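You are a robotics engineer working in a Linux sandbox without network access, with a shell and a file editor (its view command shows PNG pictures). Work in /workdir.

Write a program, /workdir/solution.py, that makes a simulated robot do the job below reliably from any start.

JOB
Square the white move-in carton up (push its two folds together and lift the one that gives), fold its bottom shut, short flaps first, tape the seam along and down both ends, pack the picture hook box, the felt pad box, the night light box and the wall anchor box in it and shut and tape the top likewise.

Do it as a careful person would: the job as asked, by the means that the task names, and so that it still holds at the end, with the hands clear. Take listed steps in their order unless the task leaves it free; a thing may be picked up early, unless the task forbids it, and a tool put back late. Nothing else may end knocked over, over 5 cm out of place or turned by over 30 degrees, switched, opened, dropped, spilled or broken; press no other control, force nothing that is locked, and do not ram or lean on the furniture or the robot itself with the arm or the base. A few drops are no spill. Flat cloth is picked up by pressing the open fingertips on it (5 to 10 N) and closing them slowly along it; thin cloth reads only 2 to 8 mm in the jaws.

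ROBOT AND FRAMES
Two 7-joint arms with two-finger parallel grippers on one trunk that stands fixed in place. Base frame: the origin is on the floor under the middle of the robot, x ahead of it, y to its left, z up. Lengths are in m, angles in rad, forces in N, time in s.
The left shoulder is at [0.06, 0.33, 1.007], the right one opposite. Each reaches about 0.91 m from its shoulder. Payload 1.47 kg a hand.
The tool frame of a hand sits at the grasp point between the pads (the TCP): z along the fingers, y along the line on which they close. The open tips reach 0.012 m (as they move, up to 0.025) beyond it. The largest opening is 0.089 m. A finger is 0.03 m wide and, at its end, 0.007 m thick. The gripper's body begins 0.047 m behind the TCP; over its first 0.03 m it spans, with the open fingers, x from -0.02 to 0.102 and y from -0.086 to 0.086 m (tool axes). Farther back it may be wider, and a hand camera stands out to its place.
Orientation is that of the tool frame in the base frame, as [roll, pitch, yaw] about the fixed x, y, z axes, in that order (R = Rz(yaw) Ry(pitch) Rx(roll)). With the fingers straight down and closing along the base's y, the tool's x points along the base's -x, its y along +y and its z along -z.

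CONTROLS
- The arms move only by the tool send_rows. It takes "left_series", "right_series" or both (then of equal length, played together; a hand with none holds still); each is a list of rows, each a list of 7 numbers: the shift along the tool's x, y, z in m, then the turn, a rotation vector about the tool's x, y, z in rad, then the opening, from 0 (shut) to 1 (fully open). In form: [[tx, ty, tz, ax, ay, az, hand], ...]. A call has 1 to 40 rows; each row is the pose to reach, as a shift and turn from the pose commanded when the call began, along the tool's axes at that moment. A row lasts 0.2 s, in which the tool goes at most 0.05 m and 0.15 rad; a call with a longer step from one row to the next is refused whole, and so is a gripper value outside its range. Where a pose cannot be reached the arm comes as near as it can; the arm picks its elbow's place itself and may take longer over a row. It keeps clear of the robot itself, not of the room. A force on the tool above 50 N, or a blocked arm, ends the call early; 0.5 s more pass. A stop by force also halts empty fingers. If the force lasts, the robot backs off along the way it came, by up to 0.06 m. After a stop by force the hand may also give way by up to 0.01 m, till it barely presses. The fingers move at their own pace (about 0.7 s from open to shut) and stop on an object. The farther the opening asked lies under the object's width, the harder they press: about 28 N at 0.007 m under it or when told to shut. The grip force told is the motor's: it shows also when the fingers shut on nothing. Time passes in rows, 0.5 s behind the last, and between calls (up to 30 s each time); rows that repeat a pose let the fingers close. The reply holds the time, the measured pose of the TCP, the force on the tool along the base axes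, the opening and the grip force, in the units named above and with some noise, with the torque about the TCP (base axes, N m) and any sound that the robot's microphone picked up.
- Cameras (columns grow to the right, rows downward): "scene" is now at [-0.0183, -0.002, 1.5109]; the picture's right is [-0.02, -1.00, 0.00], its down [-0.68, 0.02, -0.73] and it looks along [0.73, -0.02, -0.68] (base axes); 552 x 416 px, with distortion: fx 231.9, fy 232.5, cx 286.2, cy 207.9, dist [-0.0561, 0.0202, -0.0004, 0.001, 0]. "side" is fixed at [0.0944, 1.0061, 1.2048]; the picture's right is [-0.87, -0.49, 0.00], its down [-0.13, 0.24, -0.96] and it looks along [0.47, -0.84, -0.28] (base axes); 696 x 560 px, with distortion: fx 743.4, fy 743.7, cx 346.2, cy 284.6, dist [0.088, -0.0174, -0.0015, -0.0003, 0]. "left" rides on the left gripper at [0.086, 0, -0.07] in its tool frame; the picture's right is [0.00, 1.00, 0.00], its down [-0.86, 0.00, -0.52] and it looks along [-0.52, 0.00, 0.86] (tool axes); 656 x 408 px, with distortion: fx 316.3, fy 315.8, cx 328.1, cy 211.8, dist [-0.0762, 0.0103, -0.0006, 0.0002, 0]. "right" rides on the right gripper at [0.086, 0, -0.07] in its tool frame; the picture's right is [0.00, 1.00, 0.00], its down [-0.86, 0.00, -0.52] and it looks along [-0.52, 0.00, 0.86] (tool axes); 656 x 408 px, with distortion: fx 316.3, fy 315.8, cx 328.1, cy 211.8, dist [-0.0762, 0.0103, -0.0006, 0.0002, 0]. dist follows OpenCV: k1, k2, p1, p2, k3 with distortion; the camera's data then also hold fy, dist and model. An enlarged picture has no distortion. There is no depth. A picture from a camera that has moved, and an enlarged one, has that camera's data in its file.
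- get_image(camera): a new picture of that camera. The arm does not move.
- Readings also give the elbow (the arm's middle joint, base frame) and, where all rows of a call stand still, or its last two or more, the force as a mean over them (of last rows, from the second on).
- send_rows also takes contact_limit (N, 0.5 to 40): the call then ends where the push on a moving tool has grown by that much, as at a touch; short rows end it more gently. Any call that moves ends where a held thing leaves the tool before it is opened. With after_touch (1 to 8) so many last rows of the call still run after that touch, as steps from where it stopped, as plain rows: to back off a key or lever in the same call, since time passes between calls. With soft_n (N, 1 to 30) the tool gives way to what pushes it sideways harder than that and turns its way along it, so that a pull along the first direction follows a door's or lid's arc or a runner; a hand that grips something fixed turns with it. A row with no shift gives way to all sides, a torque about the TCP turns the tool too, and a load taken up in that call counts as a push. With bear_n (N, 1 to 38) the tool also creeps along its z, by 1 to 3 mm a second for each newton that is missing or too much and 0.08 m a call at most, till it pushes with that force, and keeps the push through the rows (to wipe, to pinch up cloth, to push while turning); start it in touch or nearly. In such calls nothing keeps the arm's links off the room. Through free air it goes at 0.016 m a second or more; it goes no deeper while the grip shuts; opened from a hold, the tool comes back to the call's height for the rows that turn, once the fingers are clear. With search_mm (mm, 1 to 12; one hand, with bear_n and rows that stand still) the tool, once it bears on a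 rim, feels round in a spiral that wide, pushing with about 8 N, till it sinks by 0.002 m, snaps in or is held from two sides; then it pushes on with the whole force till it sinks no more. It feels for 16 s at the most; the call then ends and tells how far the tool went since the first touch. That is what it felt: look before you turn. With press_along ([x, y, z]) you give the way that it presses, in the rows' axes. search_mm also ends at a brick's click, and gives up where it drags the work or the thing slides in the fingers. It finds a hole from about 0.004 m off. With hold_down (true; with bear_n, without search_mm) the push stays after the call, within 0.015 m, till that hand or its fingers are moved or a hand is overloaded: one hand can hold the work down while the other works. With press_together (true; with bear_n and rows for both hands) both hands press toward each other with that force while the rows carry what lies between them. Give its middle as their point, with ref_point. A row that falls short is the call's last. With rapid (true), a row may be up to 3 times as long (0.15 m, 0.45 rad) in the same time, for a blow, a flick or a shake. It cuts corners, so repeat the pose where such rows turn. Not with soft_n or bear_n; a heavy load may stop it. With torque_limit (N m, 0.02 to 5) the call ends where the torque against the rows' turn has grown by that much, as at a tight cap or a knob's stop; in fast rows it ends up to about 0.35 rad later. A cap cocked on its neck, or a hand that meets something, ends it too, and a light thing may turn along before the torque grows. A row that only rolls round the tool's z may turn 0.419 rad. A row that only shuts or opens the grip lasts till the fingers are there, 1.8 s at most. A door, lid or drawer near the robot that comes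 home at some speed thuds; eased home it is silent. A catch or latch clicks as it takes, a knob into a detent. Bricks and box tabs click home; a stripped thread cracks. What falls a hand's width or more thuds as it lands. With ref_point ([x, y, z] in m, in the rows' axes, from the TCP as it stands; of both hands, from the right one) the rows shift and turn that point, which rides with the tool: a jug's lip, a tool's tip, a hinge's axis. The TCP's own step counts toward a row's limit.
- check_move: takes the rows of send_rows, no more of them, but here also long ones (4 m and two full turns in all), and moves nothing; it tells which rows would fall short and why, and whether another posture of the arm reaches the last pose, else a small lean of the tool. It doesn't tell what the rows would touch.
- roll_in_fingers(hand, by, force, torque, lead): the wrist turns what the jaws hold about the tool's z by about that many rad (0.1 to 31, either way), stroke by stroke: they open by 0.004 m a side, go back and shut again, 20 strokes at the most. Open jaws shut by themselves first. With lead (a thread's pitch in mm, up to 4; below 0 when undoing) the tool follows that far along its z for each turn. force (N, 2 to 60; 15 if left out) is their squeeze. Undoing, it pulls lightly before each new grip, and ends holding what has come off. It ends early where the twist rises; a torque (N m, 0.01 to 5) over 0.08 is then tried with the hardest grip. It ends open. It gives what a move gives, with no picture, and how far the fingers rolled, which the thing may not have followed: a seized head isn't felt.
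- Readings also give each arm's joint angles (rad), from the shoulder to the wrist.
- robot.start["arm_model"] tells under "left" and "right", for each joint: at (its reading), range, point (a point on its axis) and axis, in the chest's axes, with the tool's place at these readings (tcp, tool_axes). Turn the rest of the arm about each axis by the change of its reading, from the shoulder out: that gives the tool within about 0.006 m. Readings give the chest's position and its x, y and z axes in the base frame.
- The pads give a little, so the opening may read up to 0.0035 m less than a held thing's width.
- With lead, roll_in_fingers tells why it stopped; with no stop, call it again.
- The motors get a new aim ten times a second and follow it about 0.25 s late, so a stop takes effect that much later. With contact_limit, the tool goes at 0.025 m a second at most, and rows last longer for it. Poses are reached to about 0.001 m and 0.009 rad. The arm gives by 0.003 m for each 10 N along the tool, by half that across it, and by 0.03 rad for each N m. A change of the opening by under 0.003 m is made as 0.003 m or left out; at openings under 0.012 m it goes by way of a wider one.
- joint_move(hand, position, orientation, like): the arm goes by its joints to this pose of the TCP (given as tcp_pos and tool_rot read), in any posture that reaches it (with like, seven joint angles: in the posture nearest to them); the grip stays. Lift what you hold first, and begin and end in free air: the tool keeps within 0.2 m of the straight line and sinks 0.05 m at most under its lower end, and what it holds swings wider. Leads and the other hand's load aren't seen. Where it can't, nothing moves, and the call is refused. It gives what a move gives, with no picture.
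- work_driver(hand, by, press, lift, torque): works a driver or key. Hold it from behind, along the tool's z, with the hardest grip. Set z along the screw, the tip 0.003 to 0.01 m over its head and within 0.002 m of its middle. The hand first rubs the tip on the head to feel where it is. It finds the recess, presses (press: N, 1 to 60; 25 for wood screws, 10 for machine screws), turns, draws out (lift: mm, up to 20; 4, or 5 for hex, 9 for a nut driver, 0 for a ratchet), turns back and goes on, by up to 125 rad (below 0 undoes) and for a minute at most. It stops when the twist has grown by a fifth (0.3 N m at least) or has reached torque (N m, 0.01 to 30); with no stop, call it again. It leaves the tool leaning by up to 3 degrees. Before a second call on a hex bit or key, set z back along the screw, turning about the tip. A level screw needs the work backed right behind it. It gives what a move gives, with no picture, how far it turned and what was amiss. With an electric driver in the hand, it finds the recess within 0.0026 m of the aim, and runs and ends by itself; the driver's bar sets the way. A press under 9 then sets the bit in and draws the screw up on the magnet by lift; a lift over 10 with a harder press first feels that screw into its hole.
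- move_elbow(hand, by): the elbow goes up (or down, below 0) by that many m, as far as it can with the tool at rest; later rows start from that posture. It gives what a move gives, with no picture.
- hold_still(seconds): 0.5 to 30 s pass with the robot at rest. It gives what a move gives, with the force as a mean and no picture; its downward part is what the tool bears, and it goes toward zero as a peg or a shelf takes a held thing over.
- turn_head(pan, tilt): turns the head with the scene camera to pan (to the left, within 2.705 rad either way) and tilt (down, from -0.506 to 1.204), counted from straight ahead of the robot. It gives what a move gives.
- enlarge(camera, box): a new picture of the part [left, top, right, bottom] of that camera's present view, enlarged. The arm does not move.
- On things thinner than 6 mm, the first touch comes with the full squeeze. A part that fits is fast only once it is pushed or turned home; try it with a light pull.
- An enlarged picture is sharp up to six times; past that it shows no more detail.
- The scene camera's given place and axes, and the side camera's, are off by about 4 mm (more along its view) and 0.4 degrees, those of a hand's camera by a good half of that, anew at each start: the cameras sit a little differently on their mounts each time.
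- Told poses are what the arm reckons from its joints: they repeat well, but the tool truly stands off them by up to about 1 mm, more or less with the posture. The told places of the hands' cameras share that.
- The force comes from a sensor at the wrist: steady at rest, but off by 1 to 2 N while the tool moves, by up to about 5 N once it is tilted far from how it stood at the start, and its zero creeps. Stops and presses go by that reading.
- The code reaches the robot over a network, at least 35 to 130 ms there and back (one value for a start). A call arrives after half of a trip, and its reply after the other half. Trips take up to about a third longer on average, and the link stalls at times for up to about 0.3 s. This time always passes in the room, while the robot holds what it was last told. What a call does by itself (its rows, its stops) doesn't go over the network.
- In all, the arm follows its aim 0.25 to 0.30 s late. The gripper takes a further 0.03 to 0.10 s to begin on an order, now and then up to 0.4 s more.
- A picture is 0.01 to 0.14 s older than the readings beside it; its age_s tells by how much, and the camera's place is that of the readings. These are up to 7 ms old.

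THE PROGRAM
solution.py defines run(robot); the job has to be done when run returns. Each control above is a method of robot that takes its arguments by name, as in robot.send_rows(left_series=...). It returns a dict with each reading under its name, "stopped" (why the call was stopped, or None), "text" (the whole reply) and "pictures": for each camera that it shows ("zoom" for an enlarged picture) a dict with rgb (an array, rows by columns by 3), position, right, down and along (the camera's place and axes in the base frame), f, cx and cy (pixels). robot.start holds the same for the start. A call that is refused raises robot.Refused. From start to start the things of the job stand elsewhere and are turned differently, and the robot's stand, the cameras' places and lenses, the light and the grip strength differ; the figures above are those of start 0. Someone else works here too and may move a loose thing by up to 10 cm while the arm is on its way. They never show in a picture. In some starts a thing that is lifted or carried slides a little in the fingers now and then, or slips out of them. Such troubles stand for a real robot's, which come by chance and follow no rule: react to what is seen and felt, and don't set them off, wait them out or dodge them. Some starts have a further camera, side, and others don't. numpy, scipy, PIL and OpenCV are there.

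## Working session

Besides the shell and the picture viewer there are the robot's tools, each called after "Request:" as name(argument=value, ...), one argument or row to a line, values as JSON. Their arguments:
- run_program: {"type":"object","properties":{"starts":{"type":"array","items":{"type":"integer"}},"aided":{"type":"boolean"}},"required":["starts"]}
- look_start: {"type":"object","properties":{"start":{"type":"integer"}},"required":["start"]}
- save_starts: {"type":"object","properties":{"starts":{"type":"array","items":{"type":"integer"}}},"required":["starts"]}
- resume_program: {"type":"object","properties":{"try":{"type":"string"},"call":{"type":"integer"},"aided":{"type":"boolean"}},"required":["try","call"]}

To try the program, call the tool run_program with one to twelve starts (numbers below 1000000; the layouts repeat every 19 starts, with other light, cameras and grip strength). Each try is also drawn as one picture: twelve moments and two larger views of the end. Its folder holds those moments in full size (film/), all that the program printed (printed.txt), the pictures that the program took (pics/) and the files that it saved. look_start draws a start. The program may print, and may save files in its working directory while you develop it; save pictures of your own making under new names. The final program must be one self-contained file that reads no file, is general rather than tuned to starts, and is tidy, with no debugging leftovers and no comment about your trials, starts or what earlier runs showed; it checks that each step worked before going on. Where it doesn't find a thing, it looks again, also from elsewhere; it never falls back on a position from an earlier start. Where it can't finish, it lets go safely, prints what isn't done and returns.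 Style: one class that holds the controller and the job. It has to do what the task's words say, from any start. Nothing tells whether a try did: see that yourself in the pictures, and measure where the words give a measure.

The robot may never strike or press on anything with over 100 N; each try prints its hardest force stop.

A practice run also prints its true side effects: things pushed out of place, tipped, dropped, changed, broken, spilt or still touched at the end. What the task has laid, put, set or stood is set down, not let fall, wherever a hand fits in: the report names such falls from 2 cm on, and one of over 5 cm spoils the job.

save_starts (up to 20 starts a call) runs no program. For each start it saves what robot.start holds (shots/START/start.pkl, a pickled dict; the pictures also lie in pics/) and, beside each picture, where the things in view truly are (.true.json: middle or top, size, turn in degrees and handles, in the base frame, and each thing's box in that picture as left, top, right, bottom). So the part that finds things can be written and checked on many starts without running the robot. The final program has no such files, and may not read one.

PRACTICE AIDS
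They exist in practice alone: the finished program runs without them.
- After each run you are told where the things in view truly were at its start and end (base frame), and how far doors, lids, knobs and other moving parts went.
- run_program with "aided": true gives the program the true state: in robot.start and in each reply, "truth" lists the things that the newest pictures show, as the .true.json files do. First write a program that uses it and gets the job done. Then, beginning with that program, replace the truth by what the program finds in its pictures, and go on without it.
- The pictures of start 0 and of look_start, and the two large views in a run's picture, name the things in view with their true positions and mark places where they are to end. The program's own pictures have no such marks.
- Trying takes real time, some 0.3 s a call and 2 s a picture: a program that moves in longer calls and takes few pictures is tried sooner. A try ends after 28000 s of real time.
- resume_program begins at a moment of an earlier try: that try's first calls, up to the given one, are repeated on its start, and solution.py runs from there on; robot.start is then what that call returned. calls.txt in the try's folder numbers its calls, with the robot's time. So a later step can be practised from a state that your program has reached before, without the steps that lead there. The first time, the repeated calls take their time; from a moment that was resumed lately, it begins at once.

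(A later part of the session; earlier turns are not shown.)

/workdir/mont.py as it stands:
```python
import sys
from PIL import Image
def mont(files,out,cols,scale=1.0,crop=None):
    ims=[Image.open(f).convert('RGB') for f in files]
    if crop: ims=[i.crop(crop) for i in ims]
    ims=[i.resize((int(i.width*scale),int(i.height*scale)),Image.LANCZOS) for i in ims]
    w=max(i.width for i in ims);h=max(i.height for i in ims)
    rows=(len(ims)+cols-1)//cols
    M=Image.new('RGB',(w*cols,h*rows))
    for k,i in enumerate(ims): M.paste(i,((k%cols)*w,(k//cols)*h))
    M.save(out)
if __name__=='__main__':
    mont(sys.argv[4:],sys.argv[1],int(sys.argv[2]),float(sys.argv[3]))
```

```bash
cd /workdir && cat src/b_ctrl.py src/z_dev.py; S='=== s13' A=1 N=70 ./l.sh 083_start54 | head -80; ls runs/083_start54 runs/083_start54/film
```

```text
class CartonJob:
    """The two arms, the cameras and the steps of the job."""

    def __init__(self, robot):
        self.robot = robot
        self.reply = robot.start
        self.aim = {hand: self.pose(hand) for hand in HANDS}
        self.zero = {hand: np.zeros(3) for hand in HANDS}
        self.held = {hand: None for hand in HANDS}
        self.sounds = ""
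        self.sight_error, self.sightings = np.zeros(6), []
        self.overview = self.clearance = self.table_edge = None
        self.carton = self.shape = self.flaps = self.bottom_near = self.taping_spot = None
        self.gun = self.gun_home = self.first_slip = None
        self.middle, self.top_folded = ON_FLAPS, False
        self.gun_hold = self.first_hold = self.box_grip = self.last_box = None

    # Moving the arms

    def call(self, control, **arguments):
        reply = getattr(self.robot, control)(**arguments)
        if "left_tcp_pos" in reply:
            self.reply = reply
        self.sounds += " ".join(line for line in reply["text"].splitlines() if line.startswith("heard"))
        return reply

    def pose(self, hand):
        axes = Rotation.from_euler("xyz", self.reply[f"{hand}_tool_rot"]).as_matrix()
        return Pose(np.array(self.reply[f"{hand}_tcp_pos"]), axes, self.reply[f"{hand}_width"])

    def tare(self, *hands):
        for hand in hands:
            self.zero[hand] = np.array(self.reply[f"{hand}_ft_force"])

    def force(self, hand):
        """The force that the hand exerts, counted from its last taring."""
        return self.zero[hand] - self.reply[f"{hand}_ft_force"]

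    def wait(self, seconds):
        self.call("hold_still", seconds=seconds)

    def rows(self, paths, speed, turn):
        """Cut the hands' paths into rows that are played together."""
        rows, last = [], {hand: self.aim[hand] for hand in paths}
        for poses in zip(*paths.values()):
            goal = {hand: pose._replace(gap=last[hand].gap) if pose.gap is None else pose
                    for hand, pose in zip(paths, poses)}
            turns = {hand: turn_between(last[hand].axes, goal[hand].axes) for hand in paths}
            count = math.ceil(max(max(np.linalg.norm(goal[hand].at - last[hand].at) / speed,
                                      np.linalg.norm(turns[hand]) / turn, 1.0) for hand in paths))
            for share in np.arange(1, count + 1) / count:
                rows.append({hand: Pose(last[hand].at + (goal[hand].at - last[hand].at) * share,
                                        last[hand].axes @ Rotation.from_rotvec(turns[hand] * share).as_matrix(),
                                        goal[hand].gap) for hand in paths})
            last = goal
        return rows

    def send(self, rows, **options):
        """One call of send_rows; returns why it ended early, if it did."""
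        series = {}
        for hand in rows[0]:
            start = self.aim[hand]
            series[f"{hand}_series"] = [
                [*map(float, start.axes.T @ (row[hand].at - start.at)),
                 *map(float, turn_between(start.axes, row[hand].axes)),
                 float(np.clip(row[hand].gap / OPEN, 0.0, 1.0))] for row in rows]
        reply = self.call("send_rows", **series, **options)
        self.aim.update(rows[-1])
        reason = reply["stopped"] or next((line for line in reply["text"].splitlines() if "out of reach" in line), None)
        if reason:
            for hand in HANDS if reply["stopped"] else rows[0]:
                self.aim[hand] = self.pose(hand)._replace(gap=self.aim[hand].gap)
        for hand in HANDS:
            self.check_grip(hand)
        return reason

    def check_grip(self, hand):
        """See that a hand still has what it holds; where the grip has gone slack, the fingers get time to catch it."""
        def slack():
            return self.pose(hand).gap < 0.005 or self.reply[f"{hand}_finger_force"] < 2.0

        thing = self.held[hand]
        if thing and slack():
            self.wait(2)
            if slack():
                self.held[hand] = None
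            raise Trouble(f"the {thing.name} has slipped in the {hand} hand")

    def move(self, paths, speed=FAST, turn=0.12):
        """Take each hand of paths through its poses, all in step."""
        rows, shortfalls = self.rows(paths, speed, turn), 0
        while rows:
            batch = rows[:min(40, int(2.8 / turn))]
            reason = self.send(batch)
            if not reason:
                rows = rows[len(batch):]
                continue
            done = int(re.search(r"row (\d+)", reason + " row 1").group(1))
            if "out of reach" in reason:
                shortfalls += 1
                if shortfalls > 8 or any(np.linalg.norm(self.aim[hand].at - goal.at) > 0.012
                                         or np.linalg.norm(turn_between(self.aim[hand].axes, goal.axes)) > 0.06
                                         for hand, goal in batch[done - 1].items()):
                    raise OutOfReach(reason)
            elif "left the tool" in reason:
                done = min(done, len(rows) - 1)
            else:
                raise Trouble(reason)
            rows = self.rows({hand: [row[hand] for row in rows[done:]] for hand in paths}, speed * 1.01, turn * 1.01)

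    def go(self, hand, *poses, speed=FAST, turn=0.12):
        self.move({hand: poses}, speed, turn)

    def nudge(self, hand, by, speed=EASY):
        self.go(hand, shifted(self.aim[hand], by), speed=speed)

    def grip(self, hand, gap):
        """Open or shut the jaws where they are; returns the opening reached."""
        self.go(hand, self.aim[hand]._replace(gap=gap))
        return self.pose(hand).gap

    def touch(self, hand, by, newtons=2.0):
        """Move until the hand meets something; returns whether it did."""
        rows = self.rows({hand: [shifted(self.aim[hand], by)]}, 0.002, 0.1)[:40]
        return bool(self.send(rows, contact_limit=newtons))

    def press(self, hand, direction, newtons, limit, give=0.0008):
        """Push on by short steps, which leave the other hand's hold alone; returns whether the force is reached."""
        gone = step = 0.0
        for _ in range(20):
            missing = newtons - self.force(hand) @ direction
            if abs(missing) < 0.2 * newtons:
                return True
            if missing * step < 0:
                give /= 2
            step = float(np.clip(missing * give, -0.006, 0.006))
            gone += step
            if gone > limit:
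                break
            self.nudge(hand, direction * step, SLOW)
        return False

    def hold_down(self, hand, newtons, give=0.0008, limit=0.022):
        if not self.press(hand, -UP, newtons, limit, give):
            raise Trouble(f"the {hand} hand finds nothing firm to press on")

    def way(self, hand, goal, height):
        """A way through free air, no lower than height, that keeps the wrist within its turn."""
        start = self.aim[hand]
        (swing, twist), (goal_swing, goal_twist) = swing_twist(start.axes), swing_twist(goal.axes)
        wound = bearing(start.at - SHOULDERS[hand]) + SIDES[hand] * math.degrees(self.reply[f"{hand}_joint angles"][6])
        twist = wound + wrap(twist - wound)
        goal_twist = LEAST_TWIST[hand] + (goal_twist - LEAST_TWIST[hand]) % 360
        begin, end = (pose.at + UP * max(0.0, height - pose.at[2]) for pose in (start, goal))
        poses = [within_reach(hand, Pose(begin + (end - begin) * share,
                                         from_swing_twist(swing + (goal_swing - swing) * share,
                                                          twist + (goal_twist - twist) * share), goal.gap))
                 for share in np.linspace(0, 1, 7)]
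        return [poses[0]._replace(gap=start.gap)] + poses[1:] + [within_reach(hand, goal)]

    def travel(self, goals, height):
        """Take hands through free air to their goals; an arm that gets stuck goes by its joints."""
        try:
            self.move({hand: self.way(hand, goal, height) for hand, goal in goals.items()})
        except OutOfReach:
            for hand, goal in goals.items():
                self.swing(hand, self.way(hand, goal, height)[-2])
                self.go(hand, *self.way(hand, goal, height)[-2:])
        for hand in goals:      # A row that falls short under load leaves the robot with another aim than is noted here.
            if not self.held[hand] and np.linalg.norm(self.pose(hand).at - self.aim[hand].at) > 0.003:
                goal, self.aim[hand] = self.aim[hand], self.pose(hand)._replace(gap=self.aim[hand].gap)
                self.go(hand, goal)

    def swing(self, hand, pose):
        """Go to a pose by the joints, into the posture with the elbow up and the wrist unwound."""
        azimuth = bearing(pose.at - SHOULDERS[hand])
        twist = wrap(swing_twist(pose.axes)[1] - azimuth)
        like = [-SIDES[hand] * math.radians(azimuth), 0.1, 0.0, 1.7, 0.0, 1.4, SIDES[hand] * math.radians(twist)]
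        try:
            self.call("joint_move", hand=hand, position=pose.at.tolist(), like=like,
                      orientation=Rotation.from_matrix(pose.axes).as_euler("xyz").tolist())
        except self.robot.Refused as refusal:
            raise OutOfReach(f"the {hand} arm finds no way: {refusal}") from refusal
        self.aim[hand] = self.pose(hand)._replace(gap=self.aim[hand].gap)

    def parked(self, hand):
        return np.linalg.norm(self.aim[hand].at - PARKED[hand]) < 0.01

    def park(self, *hands, height=1.06):
        """Take hands out of the view, and undo the twist that the arms gather on their ways."""
        goals = {hand: Pose(PARKED[hand], frame(-UP, AHEAD)) for hand in hands if not self.parked(hand)}
        if goals:
            self.travel(goals, height)
        for hand, goal in goals.items():
            if max(abs(self.reply[f"{hand}_joint angles"][joint]) for joint in (2, 4)) > 0.35:
                with contextlib.suppress(OutOfReach):
                    self.swing(hand, goal)


import pickle, json, time, traceback, os
from PIL import Image
np.set_printoptions(precision=4, suppress=True, linewidth=220)
LOG = open('log.txt', 'w')
def log(*a): LOG.write(' '.join(map(str, a)) + '\n'); LOG.flush()
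def P(p): return '(%.4f,%.4f,%.1f)' % tuple(p) if p is not None else None
_fit = fit_edges
FITS = []
def fit_edges(picture, edges, guess, shift, turn):
    t = time.time(); r = _fit(picture, edges, guess, shift, turn)
    im = np.ascontiguousarray(picture['rgb']).copy()
    for a, b in edges:
        for k in np.linspace(0, 1, max(2, int(np.linalg.norm(b - a) / 0.008))):
            u = project(picture, placed(r[0], a + (b - a) * k)); cv2.circle(im, (int(u[0] * 16), int(u[1] * 16)), 14, (255, 0, 255), -1, cv2.LINE_AA, 4)
    FITS.append(1); Image.fromarray(im).save('fit_%03d.png' % len(FITS))
    log('  fit', len(FITS), P(guess), '->', P(r[0]), 'seen %.2f' % r[1], '%.1fs' % (time.time() - t))
    return r
class Dev(CartonJob):
    def __init__(s, robot):
        s.lastf = {h: 0 for h in HANDS}; s.n = 0; s.T = {}; s.said = {}
        super().__init__(robot); s.truth(robot.start)
    def truth(s, r):
        s.cur = {t['name'].replace('white move-in carton', 'C').strip(): t for t in r.get('truth') or []}
        s.T.update(s.cur)
    def state(s):
        o = []
        for n, t in sorted(s.cur.items()):
            if 'now' in t:
                if n.endswith(('back wall', 'right wall')): continue
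                k = ''.join(w[0] if w != 'back' else 'k' for w in n.split()[1:]); v = '%d' % round(t['now'])
            elif 'gun' in n and s.held['right']:
                p = s.pose('right'); A = np.diag([1, -1, -1]) @ s.first_hold.axes @ p.axes.T; c = A @ (np.array(t['centre']) - p.at); h = A @ (np.array(t['centre']) - t['handles'][0])
                k = 'inhand'; v = '%d,%d,%d/%d' % (*np.round(c * 500) * 2, round(math.degrees(math.atan2(h[2], h[0]))))
            elif 'centre' in t: k = n.split()[-2 if 'box' in n else -1][:4]; v = '%s/%d/%d' % (','.join('%.3f' % x for x in t['centre']), t.get('yaw', 0), t.get('tilt', 0))
            else: continue
            if s.said.get(k, '0') != v: o.append(k + '=' + v); s.said[k] = v
        return ' '.join(o)
    def call(s, control, **a):
        r = super().call(control, **a); s.n += 1; s.truth(r)
        if 'left_tcp_pos' in r and control not in ('enlarge', 'get_image'):
            hs = [h for h in HANDS if h + '_series' in a or a.get('hand') == h or np.linalg.norm(s.force(h) - s.lastf[h]) > 2.5]
            for h in hs: s.lastf[h] = s.force(h)
            extra = [l[:150] for l in r['text'].split('\n') if not l.startswith(('clock', 'left_', 'right_', 'chest', 'head', 'left joints', 'right joints', 'stops so far'))]
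            extra = ['TOUCH' if 'as much as was asked' in e else e for e in extra]
            if control == 'joint_move': extra.append('JOINTMOVE')
            for h in hs:
                q = r[h + '_joint angles']
                if abs(q[4]) > 1.9 or q[5] < 0.45 or os.environ.get('Q') or getattr(s, 'showq', 0): extra.append('Q' + h[0].upper() + ','.join('%.1f' % x for x in q))
            log(s.n, *['%s%s F%s%s' % (h[0].upper(), ','.join('%.3f' % x for x in r[h + '_tcp_pos']), ','.join('%.1f' % x for x in s.force(h)), ' w%.4f' % r[h + '_width'] if r[h + '_finger_force'] > 3 and r[h + '_width'] > 0.001 else '') for h in hs], *extra, '|', s.state())
        else:
            st = s.state()
            if st: log(s.n, control, '|', st)
        return r
    def withdraw(s):
        log('  where', *[l.split(', in ')[-1] + ':' + l.split('line ')[1].split(',')[0] for l in traceback.format_exc().split('\n') if 'File' in l]); s.save('trouble%d' % s.n); super().withdraw()
    def correct_sight(s, seen, true):
        super().correct_sight(seen, true); log('  sight', true - seen, s.sight_error)
    def err(s, place):
        t = s.cur.get('C'); lw = s.T.get('C left wall', {}).get('now', 90); err = ''
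        if t and t.get('tilt', 0) > 80 and 'centre' in t:
            yaw = wrap(t['yaw'], 180); up = t['centre'][2] < 0.83; off = heading(t['yaw'] + (-lw if up else lw)) * 0.075
            c = np.array(t['centre']) + off; a, b = local(Place(c[0], c[1], yaw), point(place)); err = 'ERR %.0f,%.0f,%.1f' % (a * 1000, b * 1000, wrap(place.yaw - yaw, 180))
        return 'lw=%d ' % lw + err
    def find_shape(s, shapes):
        name = super().find_shape(shapes); log('  found', str(name).replace('None', '-').replace(' ', ''), P(s.carton), s.err(s.carton)); return name
    def glimpse(s, shape, shift, turn):
        r = super().glimpse(shape, shift, turn)
        if turn: log('  note glimpse', P(r), s.err(r) if r else '')
        return r
    def stays_put(s):
        r = super().stays_put()
        if not r: log('  note MOVED?')
        return r
    def find_slip(s):
        r = super().find_slip()
        if s.held['right']: log('  note slip', np.round((r - s.first_slip) * [1000, 57.3], 1))
        else: log('  note pitch %.0f grip %.1f' % (math.degrees(math.acos(min(1, -s.first_hold.axes[2, 2]))), s.reply['right_finger_force']))
        return r
    def fit_box(s, *a):
        r = super().fit_box(*a); s.lastbox = r[0]; return r
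    def note(s, *a): log('  note', *a)
    def best_spot(s, wish, yaws, zones, foot, poses, swept=None, butt=None):
        r = super().best_spot(wish, yaws, zones, foot, poses, swept, butt)
        if butt is not None: log('  note butt %.3f' % np.linalg.norm(placed(r, butt) - SHOULDERS['right']))
        log('  spot', P(wish), '->', P(r), 'room %.3f foot %.3f reach' % (s.room(placed(r, zones)[None])[0], placed(r, foot)[:, 0].min() - s.table_edge), np.round([spare_reach(h, p) for h, p in poses(r)], 3))
        im = np.repeat(np.clip(128 + s.clearance * 1500, 0, 255).astype(np.uint8)[..., None], 3, 2); im[s.clearance < 0] = (200, 0, 0)
        for q in ((placed(r, zones)[:, :2] - MAP_CORNER) / MAP_CELL).astype(int): im[q[0], q[1]] = (0, 0, 255)
        im[int((s.table_edge - MAP_CORNER[0]) / MAP_CELL)] = (0, 255, 0)
        Image.fromarray(im[::-1, ::-1]).save('spot_%03d.png' % s.n)
        return r
    def save(s, name):
        d = {k: v for k, v in s.__dict__.items() if k != 'robot' and not callable(v)}
        pickle.dump(json.loads('{}') or freeze(d), open('state_%s.pkl' % name, 'wb')); log('=== %s call %d t=%.0f carton %s' % (name, s.n, s.reply['clock'], P(s.carton)), *[h[0].upper() + ','.join('%.1f' % q for q in s.reply[h + '_joint angles']) for h in HANDS])
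    def load(s, path):
        s.__dict__.update(thaw(pickle.load(open(path, 'rb')))); s.reply = dict(s.reply, **{k: v for k, v in s.robot.start.items() if k.startswith(('left_', 'right_'))}); s.said = {}
    def snap(s, at, radius=0.25): s.look_at(np.array(at, float), radius)
def freeze(o):
    if o is GUN: return {'__gun': 1}
    if isinstance(o, (Pose, Place, Box, Shape)): return {'__nt': type(o).__name__, 'v': [freeze(x) for x in o]}
    if isinstance(o, dict): return {k: freeze(v) for k, v in o.items()}
    if isinstance(o, (list, tuple)): return type(o)(freeze(x) for x in o)
    return o
def thaw(o):
    if isinstance(o, dict) and '__gun' in o: return GUN
    if isinstance(o, dict): return globals()[o['__nt']](*[thaw(x) for x in o['v']]) if '__nt' in o else {k: thaw(v) for k, v in o.items()}
    if isinstance(o, (list, tuple)): return type(o)(thaw(x) for x in o)
    return o
def print(*a): log('!!', *a)
def run(robot):
    j = Dev(robot)
    if STATE: j.load(STATE)
    todo = [s for _, steps in j.stages() for s in steps]
    steps = []
    for s in STEPS:
        m = re.fullmatch(r'(\d*):(\d*)(!?)', s)
        steps += [(i, todo[i], m.group(3)) for i in range(int(m.group(1) or 0), int(m.group(2) or len(todo)))] if m else [(None, s, '!')]
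    try:
        for k, (i, step, once) in enumerate(steps):
            if i is None:
                j.save('x%d' % k); exec(step if '(' in step else 'j.%s()' % step, dict(globals(), j=j))
            else:
                j.save('s%02d' % i); step() if once else j.attempt(step)
        j.save('end')
    except Exception:
        log(*[l.strip()[-70:] for l in traceback.format_exc().split('\n')[1:] if 'File' in l][2:], traceback.format_exc().split('\n')[-2]); j.save('fail')
        if j.carton: j.snap(point(j.carton, z=0.85), 0.35)
/workdir/runs/083_start54
789 L0.588,-0.148,0.947 F0.8,0.3,0.2 | 
790 L0.588,-0.148,0.875 F-0.2,-0.1,0.0 | 
791 L0.588,-0.148,0.870 F-0.4,-0.2,-2.6 | 
792 L0.589,-0.150,0.870 F1.2,-1.6,-8.4 | 
793 L0.589,-0.150,0.870 F1.1,-2.2,-11.1 | 
794 R0.573,-0.350,0.979 F0.0,0.5,0.1 | 
795 L0.588,-0.150,0.869 F3.3,-4.3,-15.9 w0.0616 | 
796 R0.665,-0.523,1.031 F-0.1,0.2,0.3 | 
797 R0.678,-0.547,0.907 F0.0,0.4,-0.5 | 
  fit 164 (0.7429,-0.4901,24.9) -> (0.7474,-0.4864,24.8) seen 1.00 0.2s
799 R0.682,-0.545,0.813 F-0.1,0.4,-0.1 | 
800 R0.682,-0.545,0.778 F0.1,0.1,0.1 | 
801 R0.682,-0.545,0.778 F-0.7,0.4,-1.4 w0.0220 | 
  note pitch 0 grip 21.0
  fit 165 (0.6450,-0.1695,-21.7) -> (0.6445,-0.1715,-20.7) seen 0.72 0.2s
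  note glimpse (0.6445,-0.1715,-20.7) lw=90 
804 R0.607,-0.441,0.941 F0.0,-0.2,4.2 w0.0220 | 
805 R0.774,-0.343,0.987 F0.0,-0.2,4.6 w0.0220 | 
  note slip [-1.1 -0.4]
807 R0.803,-0.238,0.986 F0.2,0.3,4.4 w0.0220 | 
  note slip [-1.  -0.1]
809 R0.799,-0.237,0.988 F-0.2,0.0,4.1 w0.0220 | 
810 R0.796,-0.235,0.987 F0.2,-0.1,0.2 w0.0220 | 
811 R0.790,-0.233,0.988 F-0.2,-0.2,0.3 w0.0220 | 
812 R0.787,-0.232,0.988 F-2.6,0.6,0.5 w0.0220 | 
813 R0.786,-0.232,0.988 F-3.3,1.1,0.2 w0.0220 | 
814 R0.783,-0.231,0.988 F-4.6,1.3,0.3 w0.0224 heard: rip | 
815 R0.781,-0.230,0.988 F-4.8,1.6,-0.3 w0.0224 | 
816 R0.778,-0.229,0.988 F-5.0,1.6,-0.1 w0.0227 | 
817 R0.777,-0.229,1.014 F-4.1,1.5,0.7 w0.0231 heard: rip | 
818 R0.778,-0.228,1.037 F-3.8,1.4,0.8 w0.0231 heard: rip | 
819 R0.767,-0.225,1.058 F-4.9,1.7,-1.0 w0.0245 | 
820 R0.767,-0.225,1.056 F-4.6,2.1,-1.1 w0.0245 | 
821 R0.767,-0.225,1.055 F-5.0,1.9,-1.2 w0.0245 | 
822 R0.766,-0.225,1.054 F-4.9,1.5,-1.3 w0.0245 | 
823 R0.767,-0.225,1.052 F-4.9,1.9,-1.3 w0.0245 | 
824 R0.767,-0.225,1.051 F-4.7,1.9,-1.5 w0.0245 | 
825 R0.767,-0.225,1.050 F-4.9,1.9,-1.2 w0.0245 | 
826 R0.767,-0.225,1.048 F-4.7,1.7,-1.2 w0.0245 | 
827 R0.767,-0.225,1.048 F-4.9,1.7,-1.3 w0.0245 | 
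828 R0.767,-0.225,1.046 F-5.0,1.8,-1.2 w0.0248 | 
829 R0.766,-0.225,1.045 F-5.1,1.7,-1.2 w0.0248 | 
830 R0.767,-0.226,1.042 F-4.8,1.6,-0.8 w0.0248 | 
831 R0.767,-0.225,1.041 F-4.9,1.7,-1.1 w0.0248 | 
832 R0.767,-0.225,1.039 F-5.0,1.9,-1.0 w0.0248 | 
833 R0.767,-0.225,1.038 F-4.9,2.0,-1.0 w0.0248 heard: rip | 
834 R0.767,-0.225,1.037 F-4.9,1.7,-0.9 w0.0248 | 
835 R0.767,-0.225,1.035 F-4.9,1.8,-0.8 w0.0248 | 
836 R0.767,-0.225,1.034 F-5.1,1.7,-1.2 w0.0248 | 
837 R0.766,-0.225,1.032 F-4.9,1.8,-0.3 w0.0248 | 
838 R0.767,-0.225,1.030 F-4.4,1.6,-0.1 w0.0248 | 
839 R0.767,-0.226,1.028 F-4.6,1.7,-0.4 w0.0248 | 
!! Trouble: the gun's roller does not meet the carton
  where attempt:1663 seal:1623 lay_tape:1566 bear:1534
=== trouble839 call 839 t=1604 carton (0.6445,-0.1715,-20.7) L0.5,0.7,0.3,1.6,-0.7,0.5,0.9 R-0.4,0.8,0.3,1.4,1.5,1.3,1.0
840 R0.767,-0.225,1.045 F-3.3,1.4,-0.5 w0.0252 heard: rip | 
841 R0.567,-0.492,0.817 F0.4,0.2,-0.6 w0.0220 heard: snap | 
842 R0.678,-0.547,0.778 F0.4,-0.7,-1.3 w0.0220 | 
843 R0.679,-0.547,0.778 F0.2,0.2,-4.2 | 
844 R0.679,-0.547,0.897 F0.2,0.2,-4.1 | 
845 R0.679,-0.547,0.898 F0.4,0.1,-4.2 | 
846 R0.679,-0.547,0.957 F0.2,0.1,-3.9 | 
847 L0.588,-0.150,0.871 F-0.4,-0.3,0.0 | 
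848 L0.588,-0.148,0.915 F-0.3,-0.4,0.2 | 
849 R0.380,-0.639,1.082 F0.2,0.2,-4.2 | 
850 L0.423,0.476,1.076 F-1.5,-0.4,-0.4 | 
851 L0.380,0.640,1.079 F-1.7,-0.3,-0.7 | 
852 L0.380,0.639,1.080 F-1.8,-0.5,-0.8 JOINTMOVE | 
File "solution.py", line 1623, in seal File "solution.py", line 1566, in lay_tape File "solution.py", line 1534, in bear <run_path>.Trouble: the gun's roller does not meet the carton
=== fail call 852 t=1639 carton (0.6445,-0.1715,-20.7) L-0.7,-0.1,-0.0,1.8,0.0,1.4,-0.8 R-0.5,-0.1,-0.2,1.8,-0.0,1.4,-0.7
runs/083_start54:
calls.txt
film
film.png
fit_001.png
fit_002.png
fit_003.png
fit_004.png
fit_005.png
fit_006.png
fit_007.png
fit_008.png
fit_009.png
fit_010.png
fit_011.png
fit_012.png
fit_013.png
fit_014.png
fit_015.png
fit_016.png
fit_017.png
fit_018.png
fit_019.png
fit_020.png
fit_021.png
fit_022.png
fit_023.png
fit_024.png
fit_025.png
fit_026.png
fit_027.png
fit_028.png
fit_029.png
fit_030.png
fit_031.png
fit_032.png
fit_033.png
fit_034.png
fit_035.png
fit_036.png
fit_037.png
fit_038.png
fit_039.png
fit_040.png
fit_041.png
fit_042.png
fit_043.png
fit_044.png
fit_045.png
fit_046.png
fit_047.png
fit_048.png
fit_049.png
fit_050.png
fit_051.png
fit_052.png
fit_053.png
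fit_054.png
fit_055.png
fit_056.png
fit_057.png
fit_058.png
fit_059.png
fit_060.png
fit_061.png
fit_062.png
fit_063.png
fit_064.png
fit_065.png
fit_066.png
fit_067.png
fit_068.png
fit_069.png
fit_070.png
fit_071.png
fit_072.png
fit_073.png
fit_074.png
fit_075.png
fit_076.png
fit_077.png
fit_078.png
fit_079.png
fit_080.png
fit_081.png
fit_082.png
fit_083.png
fit_084.png
fit_085.png
fit_086.png
fit_087.png
fit_088.png
fit_089.png
fit_090.png
fit_091.png
fit_092.png
fit_093.png
fit_094.png
fit_095.png
fit_096.png
fit_097.png
fit_098.png
fit_099.png
fit_100.png
fit_101.png
fit_102.png
fit_103.png
fit_104.png
fit_105.png
fit_106.png
fit_107.png
fit_108.png
fit_109.png
fit_110.png
fit_111.png
fit_112.png
fit_113.png
fit_114.png
fit_115.png
fit_116.png
fit_117.png
fit_118.png
fit_119.png
fit_120.png
fit_121.png
fit_122.png
fit_123.png
fit_124.png
fit_125.png
fit_126.png
fit_127.png
fit_128.png
fit_129.png
fit_130.png
fit_131.png
fit_132.png
fit_133.png
fit_134.png
fit_135.png
fit_136.png
fit_137.png
fit_138.png
fit_139.png
fit_140.png
fit_141.png
fit_142.png
fit_143.png
fit_144.png
fit_145.png
fit_146.png
fit_147.png
fit_148.png
fit_149.png
fit_150.png
fit_151.png
fit_152.png
fit_153.png
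fit_154.png
fit_155.png
fit_156.png
fit_157.png
fit_158.png
fit_159.png
fit_160.png
fit_161.png
fit_162.png
fit_163.png
fit_164.png
fit_165.png
log.txt
pics
printed.txt
solution.py
spot_017.png
spot_034.png
spot_046.png
spot_189.png
state_fail.pkl
state_s00.pkl
state_s01.pkl
state_s02.pkl
state_s03.pkl
state_s04.pkl
state_s05.pkl
state_s06.pkl
state_s07.pkl
state_s08.pkl
state_s09.pkl
state_s10.pkl
state_s11.pkl
state_s12.pkl
state_s13.pkl
state_trouble430.pkl
state_trouble480.pkl
state_trouble568.pkl
state_trouble658.pkl
state_trouble749.pkl
state_trouble839.pkl

runs/083_start54/film:
00_0s.png
01_41s.png
02_98s.png
03_167s.png
04_273s.png
05_422s.png
06_618s.png
07_737s.png
08_912s.png
09_1125s.png
10_1394s.png
11_1639s.png
```

```bash
cd /workdir && sed -n '/=== s12/,/=== trouble480/p' runs/083_start54/log.txt | cut -c1-200 | head -130; grep -E '^!!|where' runs/083_start54/log.txt
```

```text
=== s12 call 307 t=664 carton (0.6270,-0.1530,-14.2) L-0.5,-0.1,-0.2,1.8,-0.0,1.4,-0.7 R-0.7,-0.1,-0.1,1.8,-0.0,1.4,-0.8
  fit 107 (0.6270,-0.1530,-14.2) -> (0.6265,-0.1530,-14.2) seen 0.97 0.2s
  found ((-,0,-,0),2) (0.6265,-0.1530,-14.2) lw=90 
  fit 108 (0.7220,0.2600,120.0) -> (0.7333,0.2645,123.6) seen 0.97 0.3s
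  fit 109 (0.7220,0.2600,120.0) -> (0.7423,0.2679,123.6) seen 0.97 0.2s
  fit 110 (0.7220,0.2600,210.0) -> (0.7127,0.2681,214.2) seen 0.57 0.2s
  fit 111 (0.7220,0.2600,210.0) -> (0.7215,0.2717,214.9) seen 0.57 0.2s
312 L0.717,0.288,0.899 F0.0,0.2,-1.0 | 
  fit 112 (0.7333,0.2645,123.6) -> (0.7346,0.2643,124.2) seen 1.00 0.3s
  fit 113 (0.7333,0.2645,123.6) -> (0.7339,0.2654,123.9) seen 1.00 0.3s
314 L0.726,0.276,0.821 F0.1,0.2,-1.0 | 
315 L0.730,0.271,0.782 F-0.3,0.2,-0.2 | 
316 L0.730,0.271,0.782 F-0.2,-0.2,0.0 w0.0493 | 
  sight [ 0.0013 -0.0002  0.    ] [ 0.0012  0.0031 -0.0018  0.0021 -0.0016 -0.004 ]
317 L0.718,0.288,0.899 F-0.2,-0.1,1.3 w0.0493 | 
318 L0.718,0.289,0.990 F0.0,0.0,0.7 w0.0493 | 
  fit 114 (0.6265,-0.1530,-14.2) -> (0.6270,-0.1530,-14.2) seen 0.96 0.1s
  found ((-,0,-,0),2) (0.6270,-0.1530,-14.2) lw=90 
320 L0.598,-0.159,1.015 F-0.1,-0.2,1.0 w0.0493 | 
  fit 115 (0.6270,-0.1530,-14.2) -> (0.6270,-0.1530,-14.2) seen 0.93 0.2s
322 L0.600,-0.159,0.989 F-0.4,-0.3,1.4 w0.0493 | 
323 L0.607,-0.161,0.823 F-0.3,-0.1,-1.0 w0.0493 | 
324 L0.607,-0.161,0.809 F-0.4,0.2,-1.8 w0.0493 TOUCH | 
325 L0.607,-0.161,0.809 F-0.5,-0.1,-1.8 | 
326 L0.607,-0.160,0.848 F-0.5,0.0,-1.5 | 
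327 L0.599,-0.159,0.990 F0.3,-0.1,-1.4 | 
328 L0.597,-0.159,1.015 F0.3,0.1,-1.3 | 
330 L0.396,0.573,1.077 F-0.4,0.3,-1.8 | 
331 L0.378,0.639,1.082 F-0.5,0.2,-2.1 | 
332 L0.380,0.640,1.080 F-0.5,0.2,-2.1 | 
=== s13 call 332 t=714 carton (0.6270,-0.1530,-14.2) L-0.5,-0.1,-0.3,1.8,-0.0,1.4,-0.7 R-0.7,-0.1,-0.1,1.8,-0.0,1.4,-0.8
  fit 116 (0.6270,-0.1530,-14.2) -> (0.6270,-0.1530,-14.2) seen 0.96 0.1s
  fit 117 (0.6270,-0.1530,-14.2) -> (0.6280,-0.1530,-14.2) seen 0.86 0.1s
  fit 118 (0.6270,-0.1530,-14.2) -> (0.6315,-0.1535,-14.5) seen 0.86 0.1s
  found ((-,0,-,0),2) (0.6270,-0.1530,-14.2) lw=90 
334 L0.463,0.151,1.017 F0.3,0.1,-1.8 R0.588,-0.323,1.017 F0.2,0.1,-0.1 | 
335 L0.492,-0.027,0.973 F0.7,0.1,-1.6 R0.665,-0.208,0.990 F0.0,0.3,0.0 | 
  fit 119 (0.6270,-0.1530,-14.2) -> (0.6270,-0.1530,-14.2) seen 0.92 0.2s
337 R0.664,-0.208,0.863 F0.3,0.2,-0.4 | 
338 R0.664,-0.207,0.850 F-0.2,-0.2,-0.3 | 
339 R0.664,-0.207,0.847 F-0.1,-0.1,-0.5 | 
340 R0.665,-0.207,0.845 F2.1,0.3,-4.3 | 
341 R0.665,-0.207,0.845 F3.6,0.7,-7.4 | 
342 R0.665,-0.207,0.845 F3.1,0.1,-8.8 | 
343 L0.488,-0.087,0.919 F0.0,0.1,0.0 | 
344 L0.562,-0.105,0.871 F1.2,-0.7,-7.0 R0.667,-0.209,0.846 F-0.2,1.0,-7.8 QL0.7,0.5,-0.0,1.9,-1.0,0.3,-1.7 | 
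345 L0.562,-0.105,0.867 F1.2,-0.7,-6.8 QL0.7,0.5,-0.0,1.8,-1.0,0.3,-1.7 | 
346 L0.562,-0.105,0.864 F1.8,-1.1,-6.9 QL0.7,0.5,-0.0,1.8,-1.0,0.3,-1.7 | 
347 L0.562,-0.105,0.861 F1.7,-1.3,-6.9 QL0.8,0.5,-0.0,1.8,-1.1,0.3,-1.7 | 
348 L0.562,-0.106,0.859 F1.2,-0.4,-8.2 QL0.8,0.5,-0.0,1.8,-1.1,0.3,-1.7 | 
349 L0.563,-0.106,0.859 F2.0,-1.4,-10.8 QL0.8,0.5,-0.0,1.8,-1.1,0.3,-1.7 | 
350 R0.695,-0.213,0.955 F0.2,-0.1,-0.1 | 
351 R0.695,-0.213,0.955 F0.1,-0.1,-0.1 | 
352 R0.697,-0.213,0.925 F-0.5,-0.3,-7.0 | 
353 R0.619,-0.193,0.863 F0.1,-0.3,-0.3 | 
354 R0.618,-0.193,0.850 F0.1,-0.3,-0.2 | 
355 R0.618,-0.193,0.844 F0.1,-0.4,-0.1 | 
356 R0.618,-0.193,0.838 F0.3,-0.5,-0.5 | 
357 R0.619,-0.193,0.835 F0.6,-1.0,-4.6 | 
358 R0.620,-0.193,0.834 F1.3,-0.6,-8.9 | 
359 R0.621,-0.193,0.832 F0.4,-0.5,-10.8 | 
360 L0.479,-0.085,0.973 F0.0,0.1,-0.1 R0.620,-0.192,0.831 F0.7,-0.8,-8.3 w0.0914 | 
361 L0.534,-0.008,1.008 F0.3,0.0,-0.1 | 
362 L0.585,0.063,1.016 F0.3,-0.1,0.4 | 
363 L0.655,-0.006,0.987 F0.3,-0.2,0.4 | 
364 L0.656,-0.007,0.906 F0.2,-0.1,0.3 | 
365 L0.645,-0.052,0.926 F-0.2,-2.3,1.4 R0.620,-0.194,0.830 F1.9,1.9,-8.7 w0.0914 | 
366 L0.639,-0.073,0.922 F0.5,-3.4,-0.1 | 
367 L0.635,-0.089,0.912 F1.4,-5.0,-2.7 R0.621,-0.193,0.831 F0.0,-0.1,-7.5 | 
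368 L0.631,-0.113,0.879 F1.9,-5.4,-7.4 QL0.6,0.7,0.0,1.6,0.6,0.4,1.4 | 
369 L0.631,-0.114,0.873 F1.4,-4.0,-7.7 QL0.6,0.7,0.0,1.6,0.6,0.4,1.4 | 
370 L0.631,-0.115,0.871 F2.5,-4.4,-10.7 QL0.6,0.7,0.0,1.6,0.6,0.4,1.4 | 
371 L0.631,-0.115,0.870 F5.3,-6.4,-16.5 QL0.6,0.7,0.0,1.6,0.6,0.4,1.4 | 
372 R0.619,-0.192,0.924 F0.2,-0.4,-0.2 | 
373 R0.579,-0.341,0.967 F0.2,-0.2,-0.3 | 
374 R0.580,-0.340,0.848 F0.0,0.0,-0.2 | 
375 R0.652,-0.262,0.928 F0.6,1.8,0.1 | 
376 R0.657,-0.240,0.922 F-0.4,1.6,-0.6 | 
377 R0.661,-0.222,0.910 F0.5,1.1,-2.6 | 
378 R0.667,-0.203,0.875 F3.1,2.9,-6.7 | 
379 L0.637,-0.082,0.940 F-0.2,0.1,0.2 | 
380 L0.571,-0.138,0.946 F0.0,0.3,-0.1 | 
381 L0.571,-0.139,0.876 F-0.6,0.8,-3.8 | 
382 L0.571,-0.137,0.871 F1.0,-0.8,-4.7 R0.667,-0.202,0.873 F0.8,1.8,-4.2 | 
383 L0.571,-0.139,0.869 F2.4,-1.5,-9.6 | 
384 L0.571,-0.139,0.869 F2.9,-1.3,-11.0 w0.0616 | 
385 R0.580,-0.340,0.977 F0.2,-0.2,0.0 | 
386 L0.571,-0.140,0.869 F4.8,-3.0,-15.6 w0.0619 | 
387 R0.666,-0.522,1.030 F0.4,-0.3,-0.1 | 
388 R0.678,-0.548,0.907 F0.4,-0.1,-0.4 | 
  fit 120 (0.7429,-0.4901,24.9) -> (0.7438,-0.4887,24.9) seen 1.00 0.2s
390 R0.678,-0.546,0.811 F0.3,-0.2,0.2 | 
391 R0.678,-0.546,0.776 F0.0,0.2,-0.5 | 
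392 R0.678,-0.547,0.776 F-0.4,0.8,-0.4 w0.0220 | 
  note pitch 0 grip 21.1
  fit 121 (0.6270,-0.1530,-14.2) -> (0.6445,-0.1590,-16.2) seen 0.62 0.2s
  note glimpse (0.6445,-0.1590,-16.2) lw=90 
395 R0.611,-0.439,0.940 F0.1,0.1,3.9 w0.0220 | 
396 R0.787,-0.320,0.984 F0.2,0.0,3.9 w0.0220 | 
  note slip [-1.6  0. ]
398 R0.808,-0.214,0.984 F0.3,0.6,4.5 w0.0220 | 
  note slip [-1.5  0.4]
400 R0.803,-0.212,0.985 F0.2,0.2,4.1 w0.0220 | 
401 R0.800,-0.210,0.985 F-0.1,0.2,0.1 w0.0220 | 
402 R0.795,-0.209,0.986 F-0.3,0.1,-0.4 w0.0220 | 
403 R0.792,-0.208,0.985 F-3.2,0.1,-0.1 w0.0220 | 
404 R0.791,-0.208,0.986 F-3.3,0.7,0.1 w0.0220 | 
405 R0.789,-0.208,0.986 F-4.5,0.7,0.0 w0.0220 heard: rip | 
406 R0.786,-0.208,0.986 F-4.9,1.1,-0.4 w0.0224 | 
407 R0.783,-0.206,0.986 F-5.2,0.8,-0.5 w0.0227 | 
408 R0.783,-0.207,1.011 F-4.1,1.0,0.1 w0.0231 heard: rip | 
409 R0.783,-0.207,1.036 F-4.1,1.0,0.0 w0.0231 heard: rip | 
410 R0.772,-0.203,1.055 F-5.3,0.9,-0.5 w0.0248 heard: rip | 
411 R0.771,-0.204,1.053 F-5.4,0.8,-1.0 w0.0248 | 
412 R0.771,-0.203,1.052 F-5.1,1.2,-1.0 w0.0248 | 
413 R0.772,-0.203,1.050 F-5.4,0.9,-1.2 w0.0248 | 
414 R0.771,-0.203,1.050 F-5.5,0.7,-1.1 w0.0248 | 
415 R0.771,-0.203,1.048 F-5.4,0.9,-0.8 w0.0248 | 
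416 R0.772,-0.203,1.046 F-4.9,1.0,-1.0 w0.0248 | 
417 R0.771,-0.204,1.045 F-5.2,1.0,-1.3 w0.0248 | 
418 R0.771,-0.203,1.043 F-5.3,1.0,-1.0 w0.0248 | 
419 R0.771,-0.203,1.042 F-5.3,1.4,-1.1 w0.0248 | 
420 R0.771,-0.204,1.040 F-5.3,0.9,-0.8 w0.0248 | 
421 R0.771,-0.203,1.038 F-5.4,0.9,-0.8 w0.0248 heard: rip | 
422 R0.772,-0.203,1.037 F-5.0,0.8,-1.0 w0.0248 | 
423 R0.771,-0.203,1.036 F-5.4,0.8,-1.1 w0.0248 | 
424 R0.772,-0.203,1.034 F-4.9,1.2,-1.2 w0.0248 | 
425 R0.772,-0.204,1.033 F-4.9,0.9,-0.9 w0.0248 | 
426 R0.771,-0.203,1.031 F-5.2,0.9,-0.7 w0.0248 | 
427 R0.771,-0.203,1.030 F-5.4,0.6,-1.0 w0.0248 | 
!! Trouble: the gun's roller does not meet the carton
  where attempt:1663 seal:1623 lay_tape:1566 bear:1534
!! Trouble: the tape gun hangs askew in the hand
  where attempt:1663 seal:1623 lay_tape:1553 carry:1549 check_hold:824 find_slip:1768 find_slip:820
!! Trouble: the gun's roller does not meet the carton
  where attempt:1663 seal:1623 lay_tape:1566 bear:1534
!! Trouble: the gun's roller does not meet the carton
  where attempt:1663 seal:1623 lay_tape:1566 bear:1534
!! Trouble: the gun's roller does not meet the carton
  where attempt:1663 seal:1623 lay_tape:1566 bear:1534
!! Trouble: the gun's roller does not meet the carton
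  where attempt:1663 seal:1623 lay_tape:1566 bear:1534
```

```bash
cd /workdir && d=runs/083_start54 && python3 mont.py v/a.png 3 0.9 $d/fit_116.png $d/fit_119.png $d/fit_121.png && grep -E "^35[0-9]|^34[0-9]" runs/083_start55/log.txt | cut -c1-120 | head -3; for s in 50 51 52 53 55 57 59 60 62 63 65; do echo -n "$s: "; sed -n '/=== s13/,$p' runs/083_start$s/log.txt | grep -E '^[0-9]+ R' | grep -E 'R0\.[0-9]+,-?0\.[0-9]+,0\.9(2[0-9]|1[0-9]) ' | head -1 | cut -c1-80; done; ls runs | grep -E '^080'
```

```text
341 R0.628,-0.170,0.863 F0.0,0.0,-0.1 | 
342 R0.628,-0.171,0.850 F-0.3,0.4,-0.2 | 
343 R0.628,-0.171,0.846 F-0.6,0.3,-1.2 | 
50: 366 R0.642,-0.198,0.919 F0.0,0.1,0.1 | 
51: 380 R0.671,-0.239,0.919 F-0.3,-0.2,-0.2 | 
52: 384 R0.639,-0.260,0.919 F0.1,-0.3,0.2 | 
53: 380 R0.693,-0.219,0.919 F0.0,-0.2,0.0 | 
55: 355 R0.658,-0.178,0.919 F-0.2,0.1,-0.1 | 
57: 356 R0.695,-0.216,0.918 F0.3,0.1,-0.4 | 
59: 351 R0.691,-0.212,0.919 F-0.3,-0.2,0.0 | 
60: 389 R0.669,-0.252,0.918 F-0.4,-0.2,0.0 | 
62: 399 R0.695,-0.214,0.919 F0.0,-0.1,-0.1 | 
63: 345 R0.697,-0.211,0.919 F0.5,-0.1,-0.4 | 
65: 359 R0.691,-0.213,0.918 F0.3,-0.1,-0.2 | 
080_start24
080_start34
080_start37
080_start38
080_start39
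080_start42
080_start45
080_start49
```

View /workdir/v/a.png

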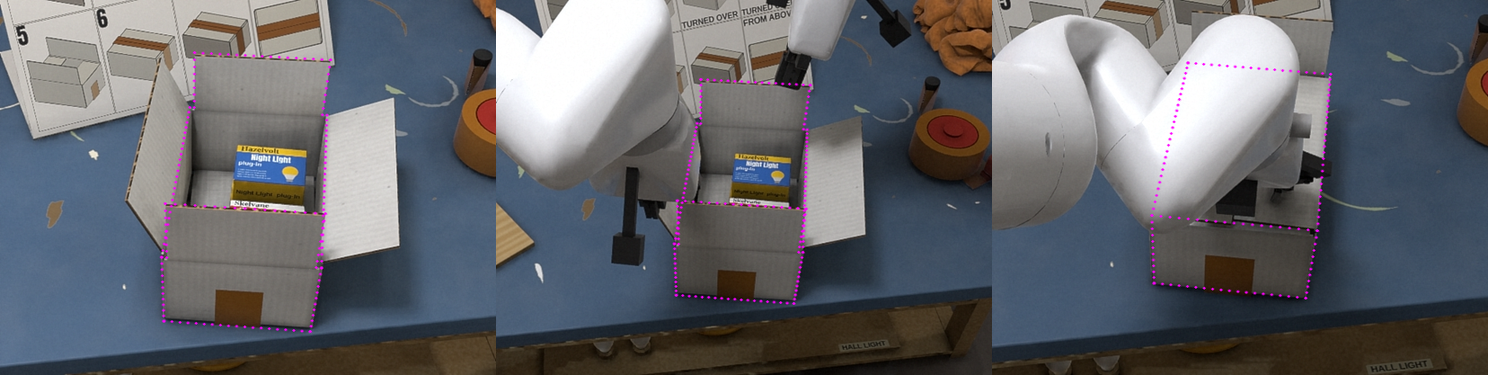

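```bash
cd /workdir && for d in runs/083_start* runs/080_start*; do echo -n "${d#runs/}: "; sed -n '/=== s13/,$p' $d/log.txt | grep -E 'found|glimpse' | head -2 | grep -oE '\(0\.[0-9]+,-?0\.[0-9]+,-?[0-9.]+\)' | tr '\n' ' '; echo; done; sed -n '/=== s13/,$p' runs/080_start38/log.txt | head -42 | cut -c1-190
```

```text
083_start50: (0.5830,-0.1295,-22.5) (0.5890,-0.1330,-24.9) 
083_start51: (0.5990,-0.1835,-11.2) (0.6120,-0.1890,-14.4) 
083_start52: (0.5625,-0.2125,-5.5) (0.5700,-0.2160,-8.2) 
083_start53: (0.6200,-0.1655,-9.5) (0.6290,-0.1680,-13.2) 
083_start54: (0.6270,-0.1530,-14.2) (0.6445,-0.1590,-16.2) 
083_start55: (0.5950,-0.1130,-19.6) (0.6025,-0.1160,-22.6) 
083_start57: (0.6250,-0.1585,-13.1) (0.6350,-0.1645,-16.3) 
083_start59: (0.6240,-0.1525,-14.7) (0.6315,-0.1560,-17.2) 
083_start60: (0.5960,-0.1975,-10.0) (0.6010,-0.2045,-15.4) 
083_start62: (0.6260,-0.1555,-14.2) (0.6360,-0.1600,-16.9) 
083_start63: (0.6285,-0.1530,-13.5) (0.6385,-0.1575,-16.5) 
083_start65: (0.6225,-0.1540,-14.5) (0.6295,-0.1610,-17.7) 
080_start24: (0.6295,-0.1525,-12.8) (0.6305,-0.1515,-16.0) 
080_start34: (0.6250,-0.1635,-13.1) (0.6340,-0.1685,-16.3) 
080_start37: (0.6290,-0.1630,-14.5) (0.6325,-0.1640,-17.9) 
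080_start38: (0.6265,-0.1540,-14.0) (0.6360,-0.1580,-17.0) 
080_start39: (0.5945,-0.1350,-23.2) (0.5970,-0.1345,-26.4) 
080_start42: (0.6030,-0.1475,-23.4) (0.6040,-0.1505,-26.4) 
080_start45: (0.6160,-0.1550,-14.2) (0.6245,-0.1595,-16.7) 
080_start49: (0.5385,-0.2800,-15.4) (0.5420,-0.2860,-20.9) 
=== s13 call 338 t=693 carton (0.6265,-0.1540,-14.0) L-0.7,-0.1,-0.0,1.8,-0.0,1.4,-0.8 R-0.5,-0.1,-0.3,1.8,-0.0,1.4,-0.7
  fit 118 (0.6265,-0.1540,-14.0) -> (0.6265,-0.1540,-14.0) seen 0.97 0.1s
  fit 119 (0.6265,-0.1540,-14.0) -> (0.6265,-0.1540,-14.0) seen 0.84 0.1s
  fit 120 (0.6265,-0.1540,-14.0) -> (0.6315,-0.1545,-14.3) seen 0.88 0.1s
  found ((-,0,-,0),2) (0.6265,-0.1540,-14.0) lw=87 ERR -1,2,-0.0
340 L0.462,0.150,1.018 F-0.3,-0.3,-1.4 R0.588,-0.323,1.016 F0.2,0.2,0.6 | 
341 L0.491,-0.029,0.976 F0.5,-0.1,-1.8 R0.664,-0.207,0.989 F0.3,0.1,0.6 | 
342 L0.491,-0.028,0.973 F0.0,-0.2,-1.4 | 
  fit 121 (0.6265,-0.1540,-14.0) -> (0.6258,-0.1533,-14.0) seen 0.91 0.1s
344 R0.664,-0.208,0.863 F-0.2,-0.2,-0.8 | 
345 R0.664,-0.208,0.850 F0.2,0.1,-0.2 | 
346 R0.664,-0.208,0.846 F0.6,-0.3,-0.4 | 
347 R0.665,-0.208,0.846 F2.8,0.4,-5.7 | hook=0.673,-0.184,0.764/76/0
348 R0.665,-0.208,0.845 F4.3,0.8,-8.0 | ligh=0.674,-0.188,0.800/76/0
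349 R0.665,-0.208,0.845 F3.6,0.8,-9.0 | 
350 L0.486,-0.089,0.917 F-0.2,-0.2,0.0 | 
351 L0.558,-0.109,0.868 F2.1,-1.1,-5.7 R0.667,-0.208,0.846 F-1.0,0.2,-6.9 QL0.5,0.5,0.2,1.8,-1.2,0.4,-1.7 | C=0.617,-0.229,0.792/164/90 rtf=94 pad=0.609,-0.169,0.760/74/5 ligh=0.678,-0.189,0
352 L0.559,-0.109,0.864 F1.5,-0.5,-5.9 QL0.5,0.5,0.2,1.8,-1.2,0.4,-1.7 | rtf=101
353 L0.559,-0.109,0.860 F0.7,-0.2,-5.5 QL0.5,0.5,0.2,1.8,-1.2,0.4,-1.6 | rtf=107
354 L0.560,-0.109,0.857 F0.3,-0.1,-7.6 QL0.6,0.5,0.2,1.8,-1.2,0.4,-1.6 | rtf=112
355 L0.560,-0.109,0.857 F0.5,-0.8,-9.7 QL0.6,0.5,0.2,1.8,-1.2,0.4,-1.6 | ligh=0.678,-0.189,0.800/73/1 hook=0.678,-0.185,0.764/74/1
356 R0.695,-0.213,0.954 F0.2,0.0,-0.5 | ligh=0.680,-0.190,0.800/73/0 hook=0.679,-0.185,0.764/74/0
357 R0.695,-0.213,0.955 F0.2,0.0,-0.1 | 
358 R0.694,-0.213,0.918 F0.3,0.0,0.0 | 
359 R0.618,-0.194,0.863 F-0.3,1.2,-2.2 | C=0.614,-0.230,0.792/163/90 ltf=84 pad=0.607,-0.170,0.760/73/5 ligh=0.678,-0.192,0.800/72/0 hook=0.676,-0.187,0.764/73/0 anch=0.610,-0.170,0.790/73/5
360 R0.618,-0.193,0.851 F-0.2,0.8,-2.6 | ltf=94
361 R0.618,-0.193,0.845 F-0.5,0.7,-2.7 | ltf=99
362 R0.618,-0.193,0.839 F-0.4,0.0,-2.6 | ltf=104
363 R0.620,-0.194,0.837 F-0.8,0.5,-6.1 | 
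364 R0.621,-0.194,0.835 F-2.0,0.7,-8.3 | 
365 R0.622,-0.194,0.834 F-2.1,1.0,-11.0 | ltf=105 anch=0.610,-0.170,0.790/73/4
366 L0.476,-0.087,0.972 F-0.2,0.2,0.0 | rtf=111 anch=0.610,-0.170,0.790/73/5
367 L0.531,-0.010,1.008 F0.1,-0.1,0.1 | 
368 L0.582,0.061,1.016 F-0.2,-0.2,0.2 | 
369 L0.653,-0.009,0.985 F0.2,-0.4,0.1 | 
370 L0.654,-0.009,0.905 F0.0,-0.4,0.1 | 
371 L0.643,-0.054,0.926 F-0.9,-2.2,1.2 | C=0.614,-0.230,0.792/163/89 ktf=0 pad=0.607,-0.170,0.761/73/5 ligh=0.678,-0.193,0.800/72/1 hook=0.676,-0.187,0.765/73/1 anch=0.610,-0.171,0.791/73/5
372 L0.638,-0.075,0.921 F0.1,-3.1,0.0 | C=0.614,-0.230,0.792/163/90 ktf=21 pad=0.607,-0.170,0.760/73/5 ligh=0.678,-0.192,0.800/72/0 hook=0.676,-0.187,0.764/73/0 anch=0.610,-0.170,0.790/73/5
373 L0.634,-0.092,0.912 F1.4,-4.4,-3.4 | ktf=38
374 L0.629,-0.115,0.877 F1.7,-4.8,-7.1 QL0.5,0.7,0.2,1.6,0.4,0.4,1.5 | ktf=81
375 L0.629,-0.117,0.873 F0.2,-2.5,-7.2 QL0.5,0.7,0.2,1.6,0.4,0.4,1.5 | ktf=89
376 L0.629,-0.117,0.871 F2.6,-4.1,-11.6 QL0.5,0.7,0.2,1.6,0.4,0.4,1.5 | ktf=91
```

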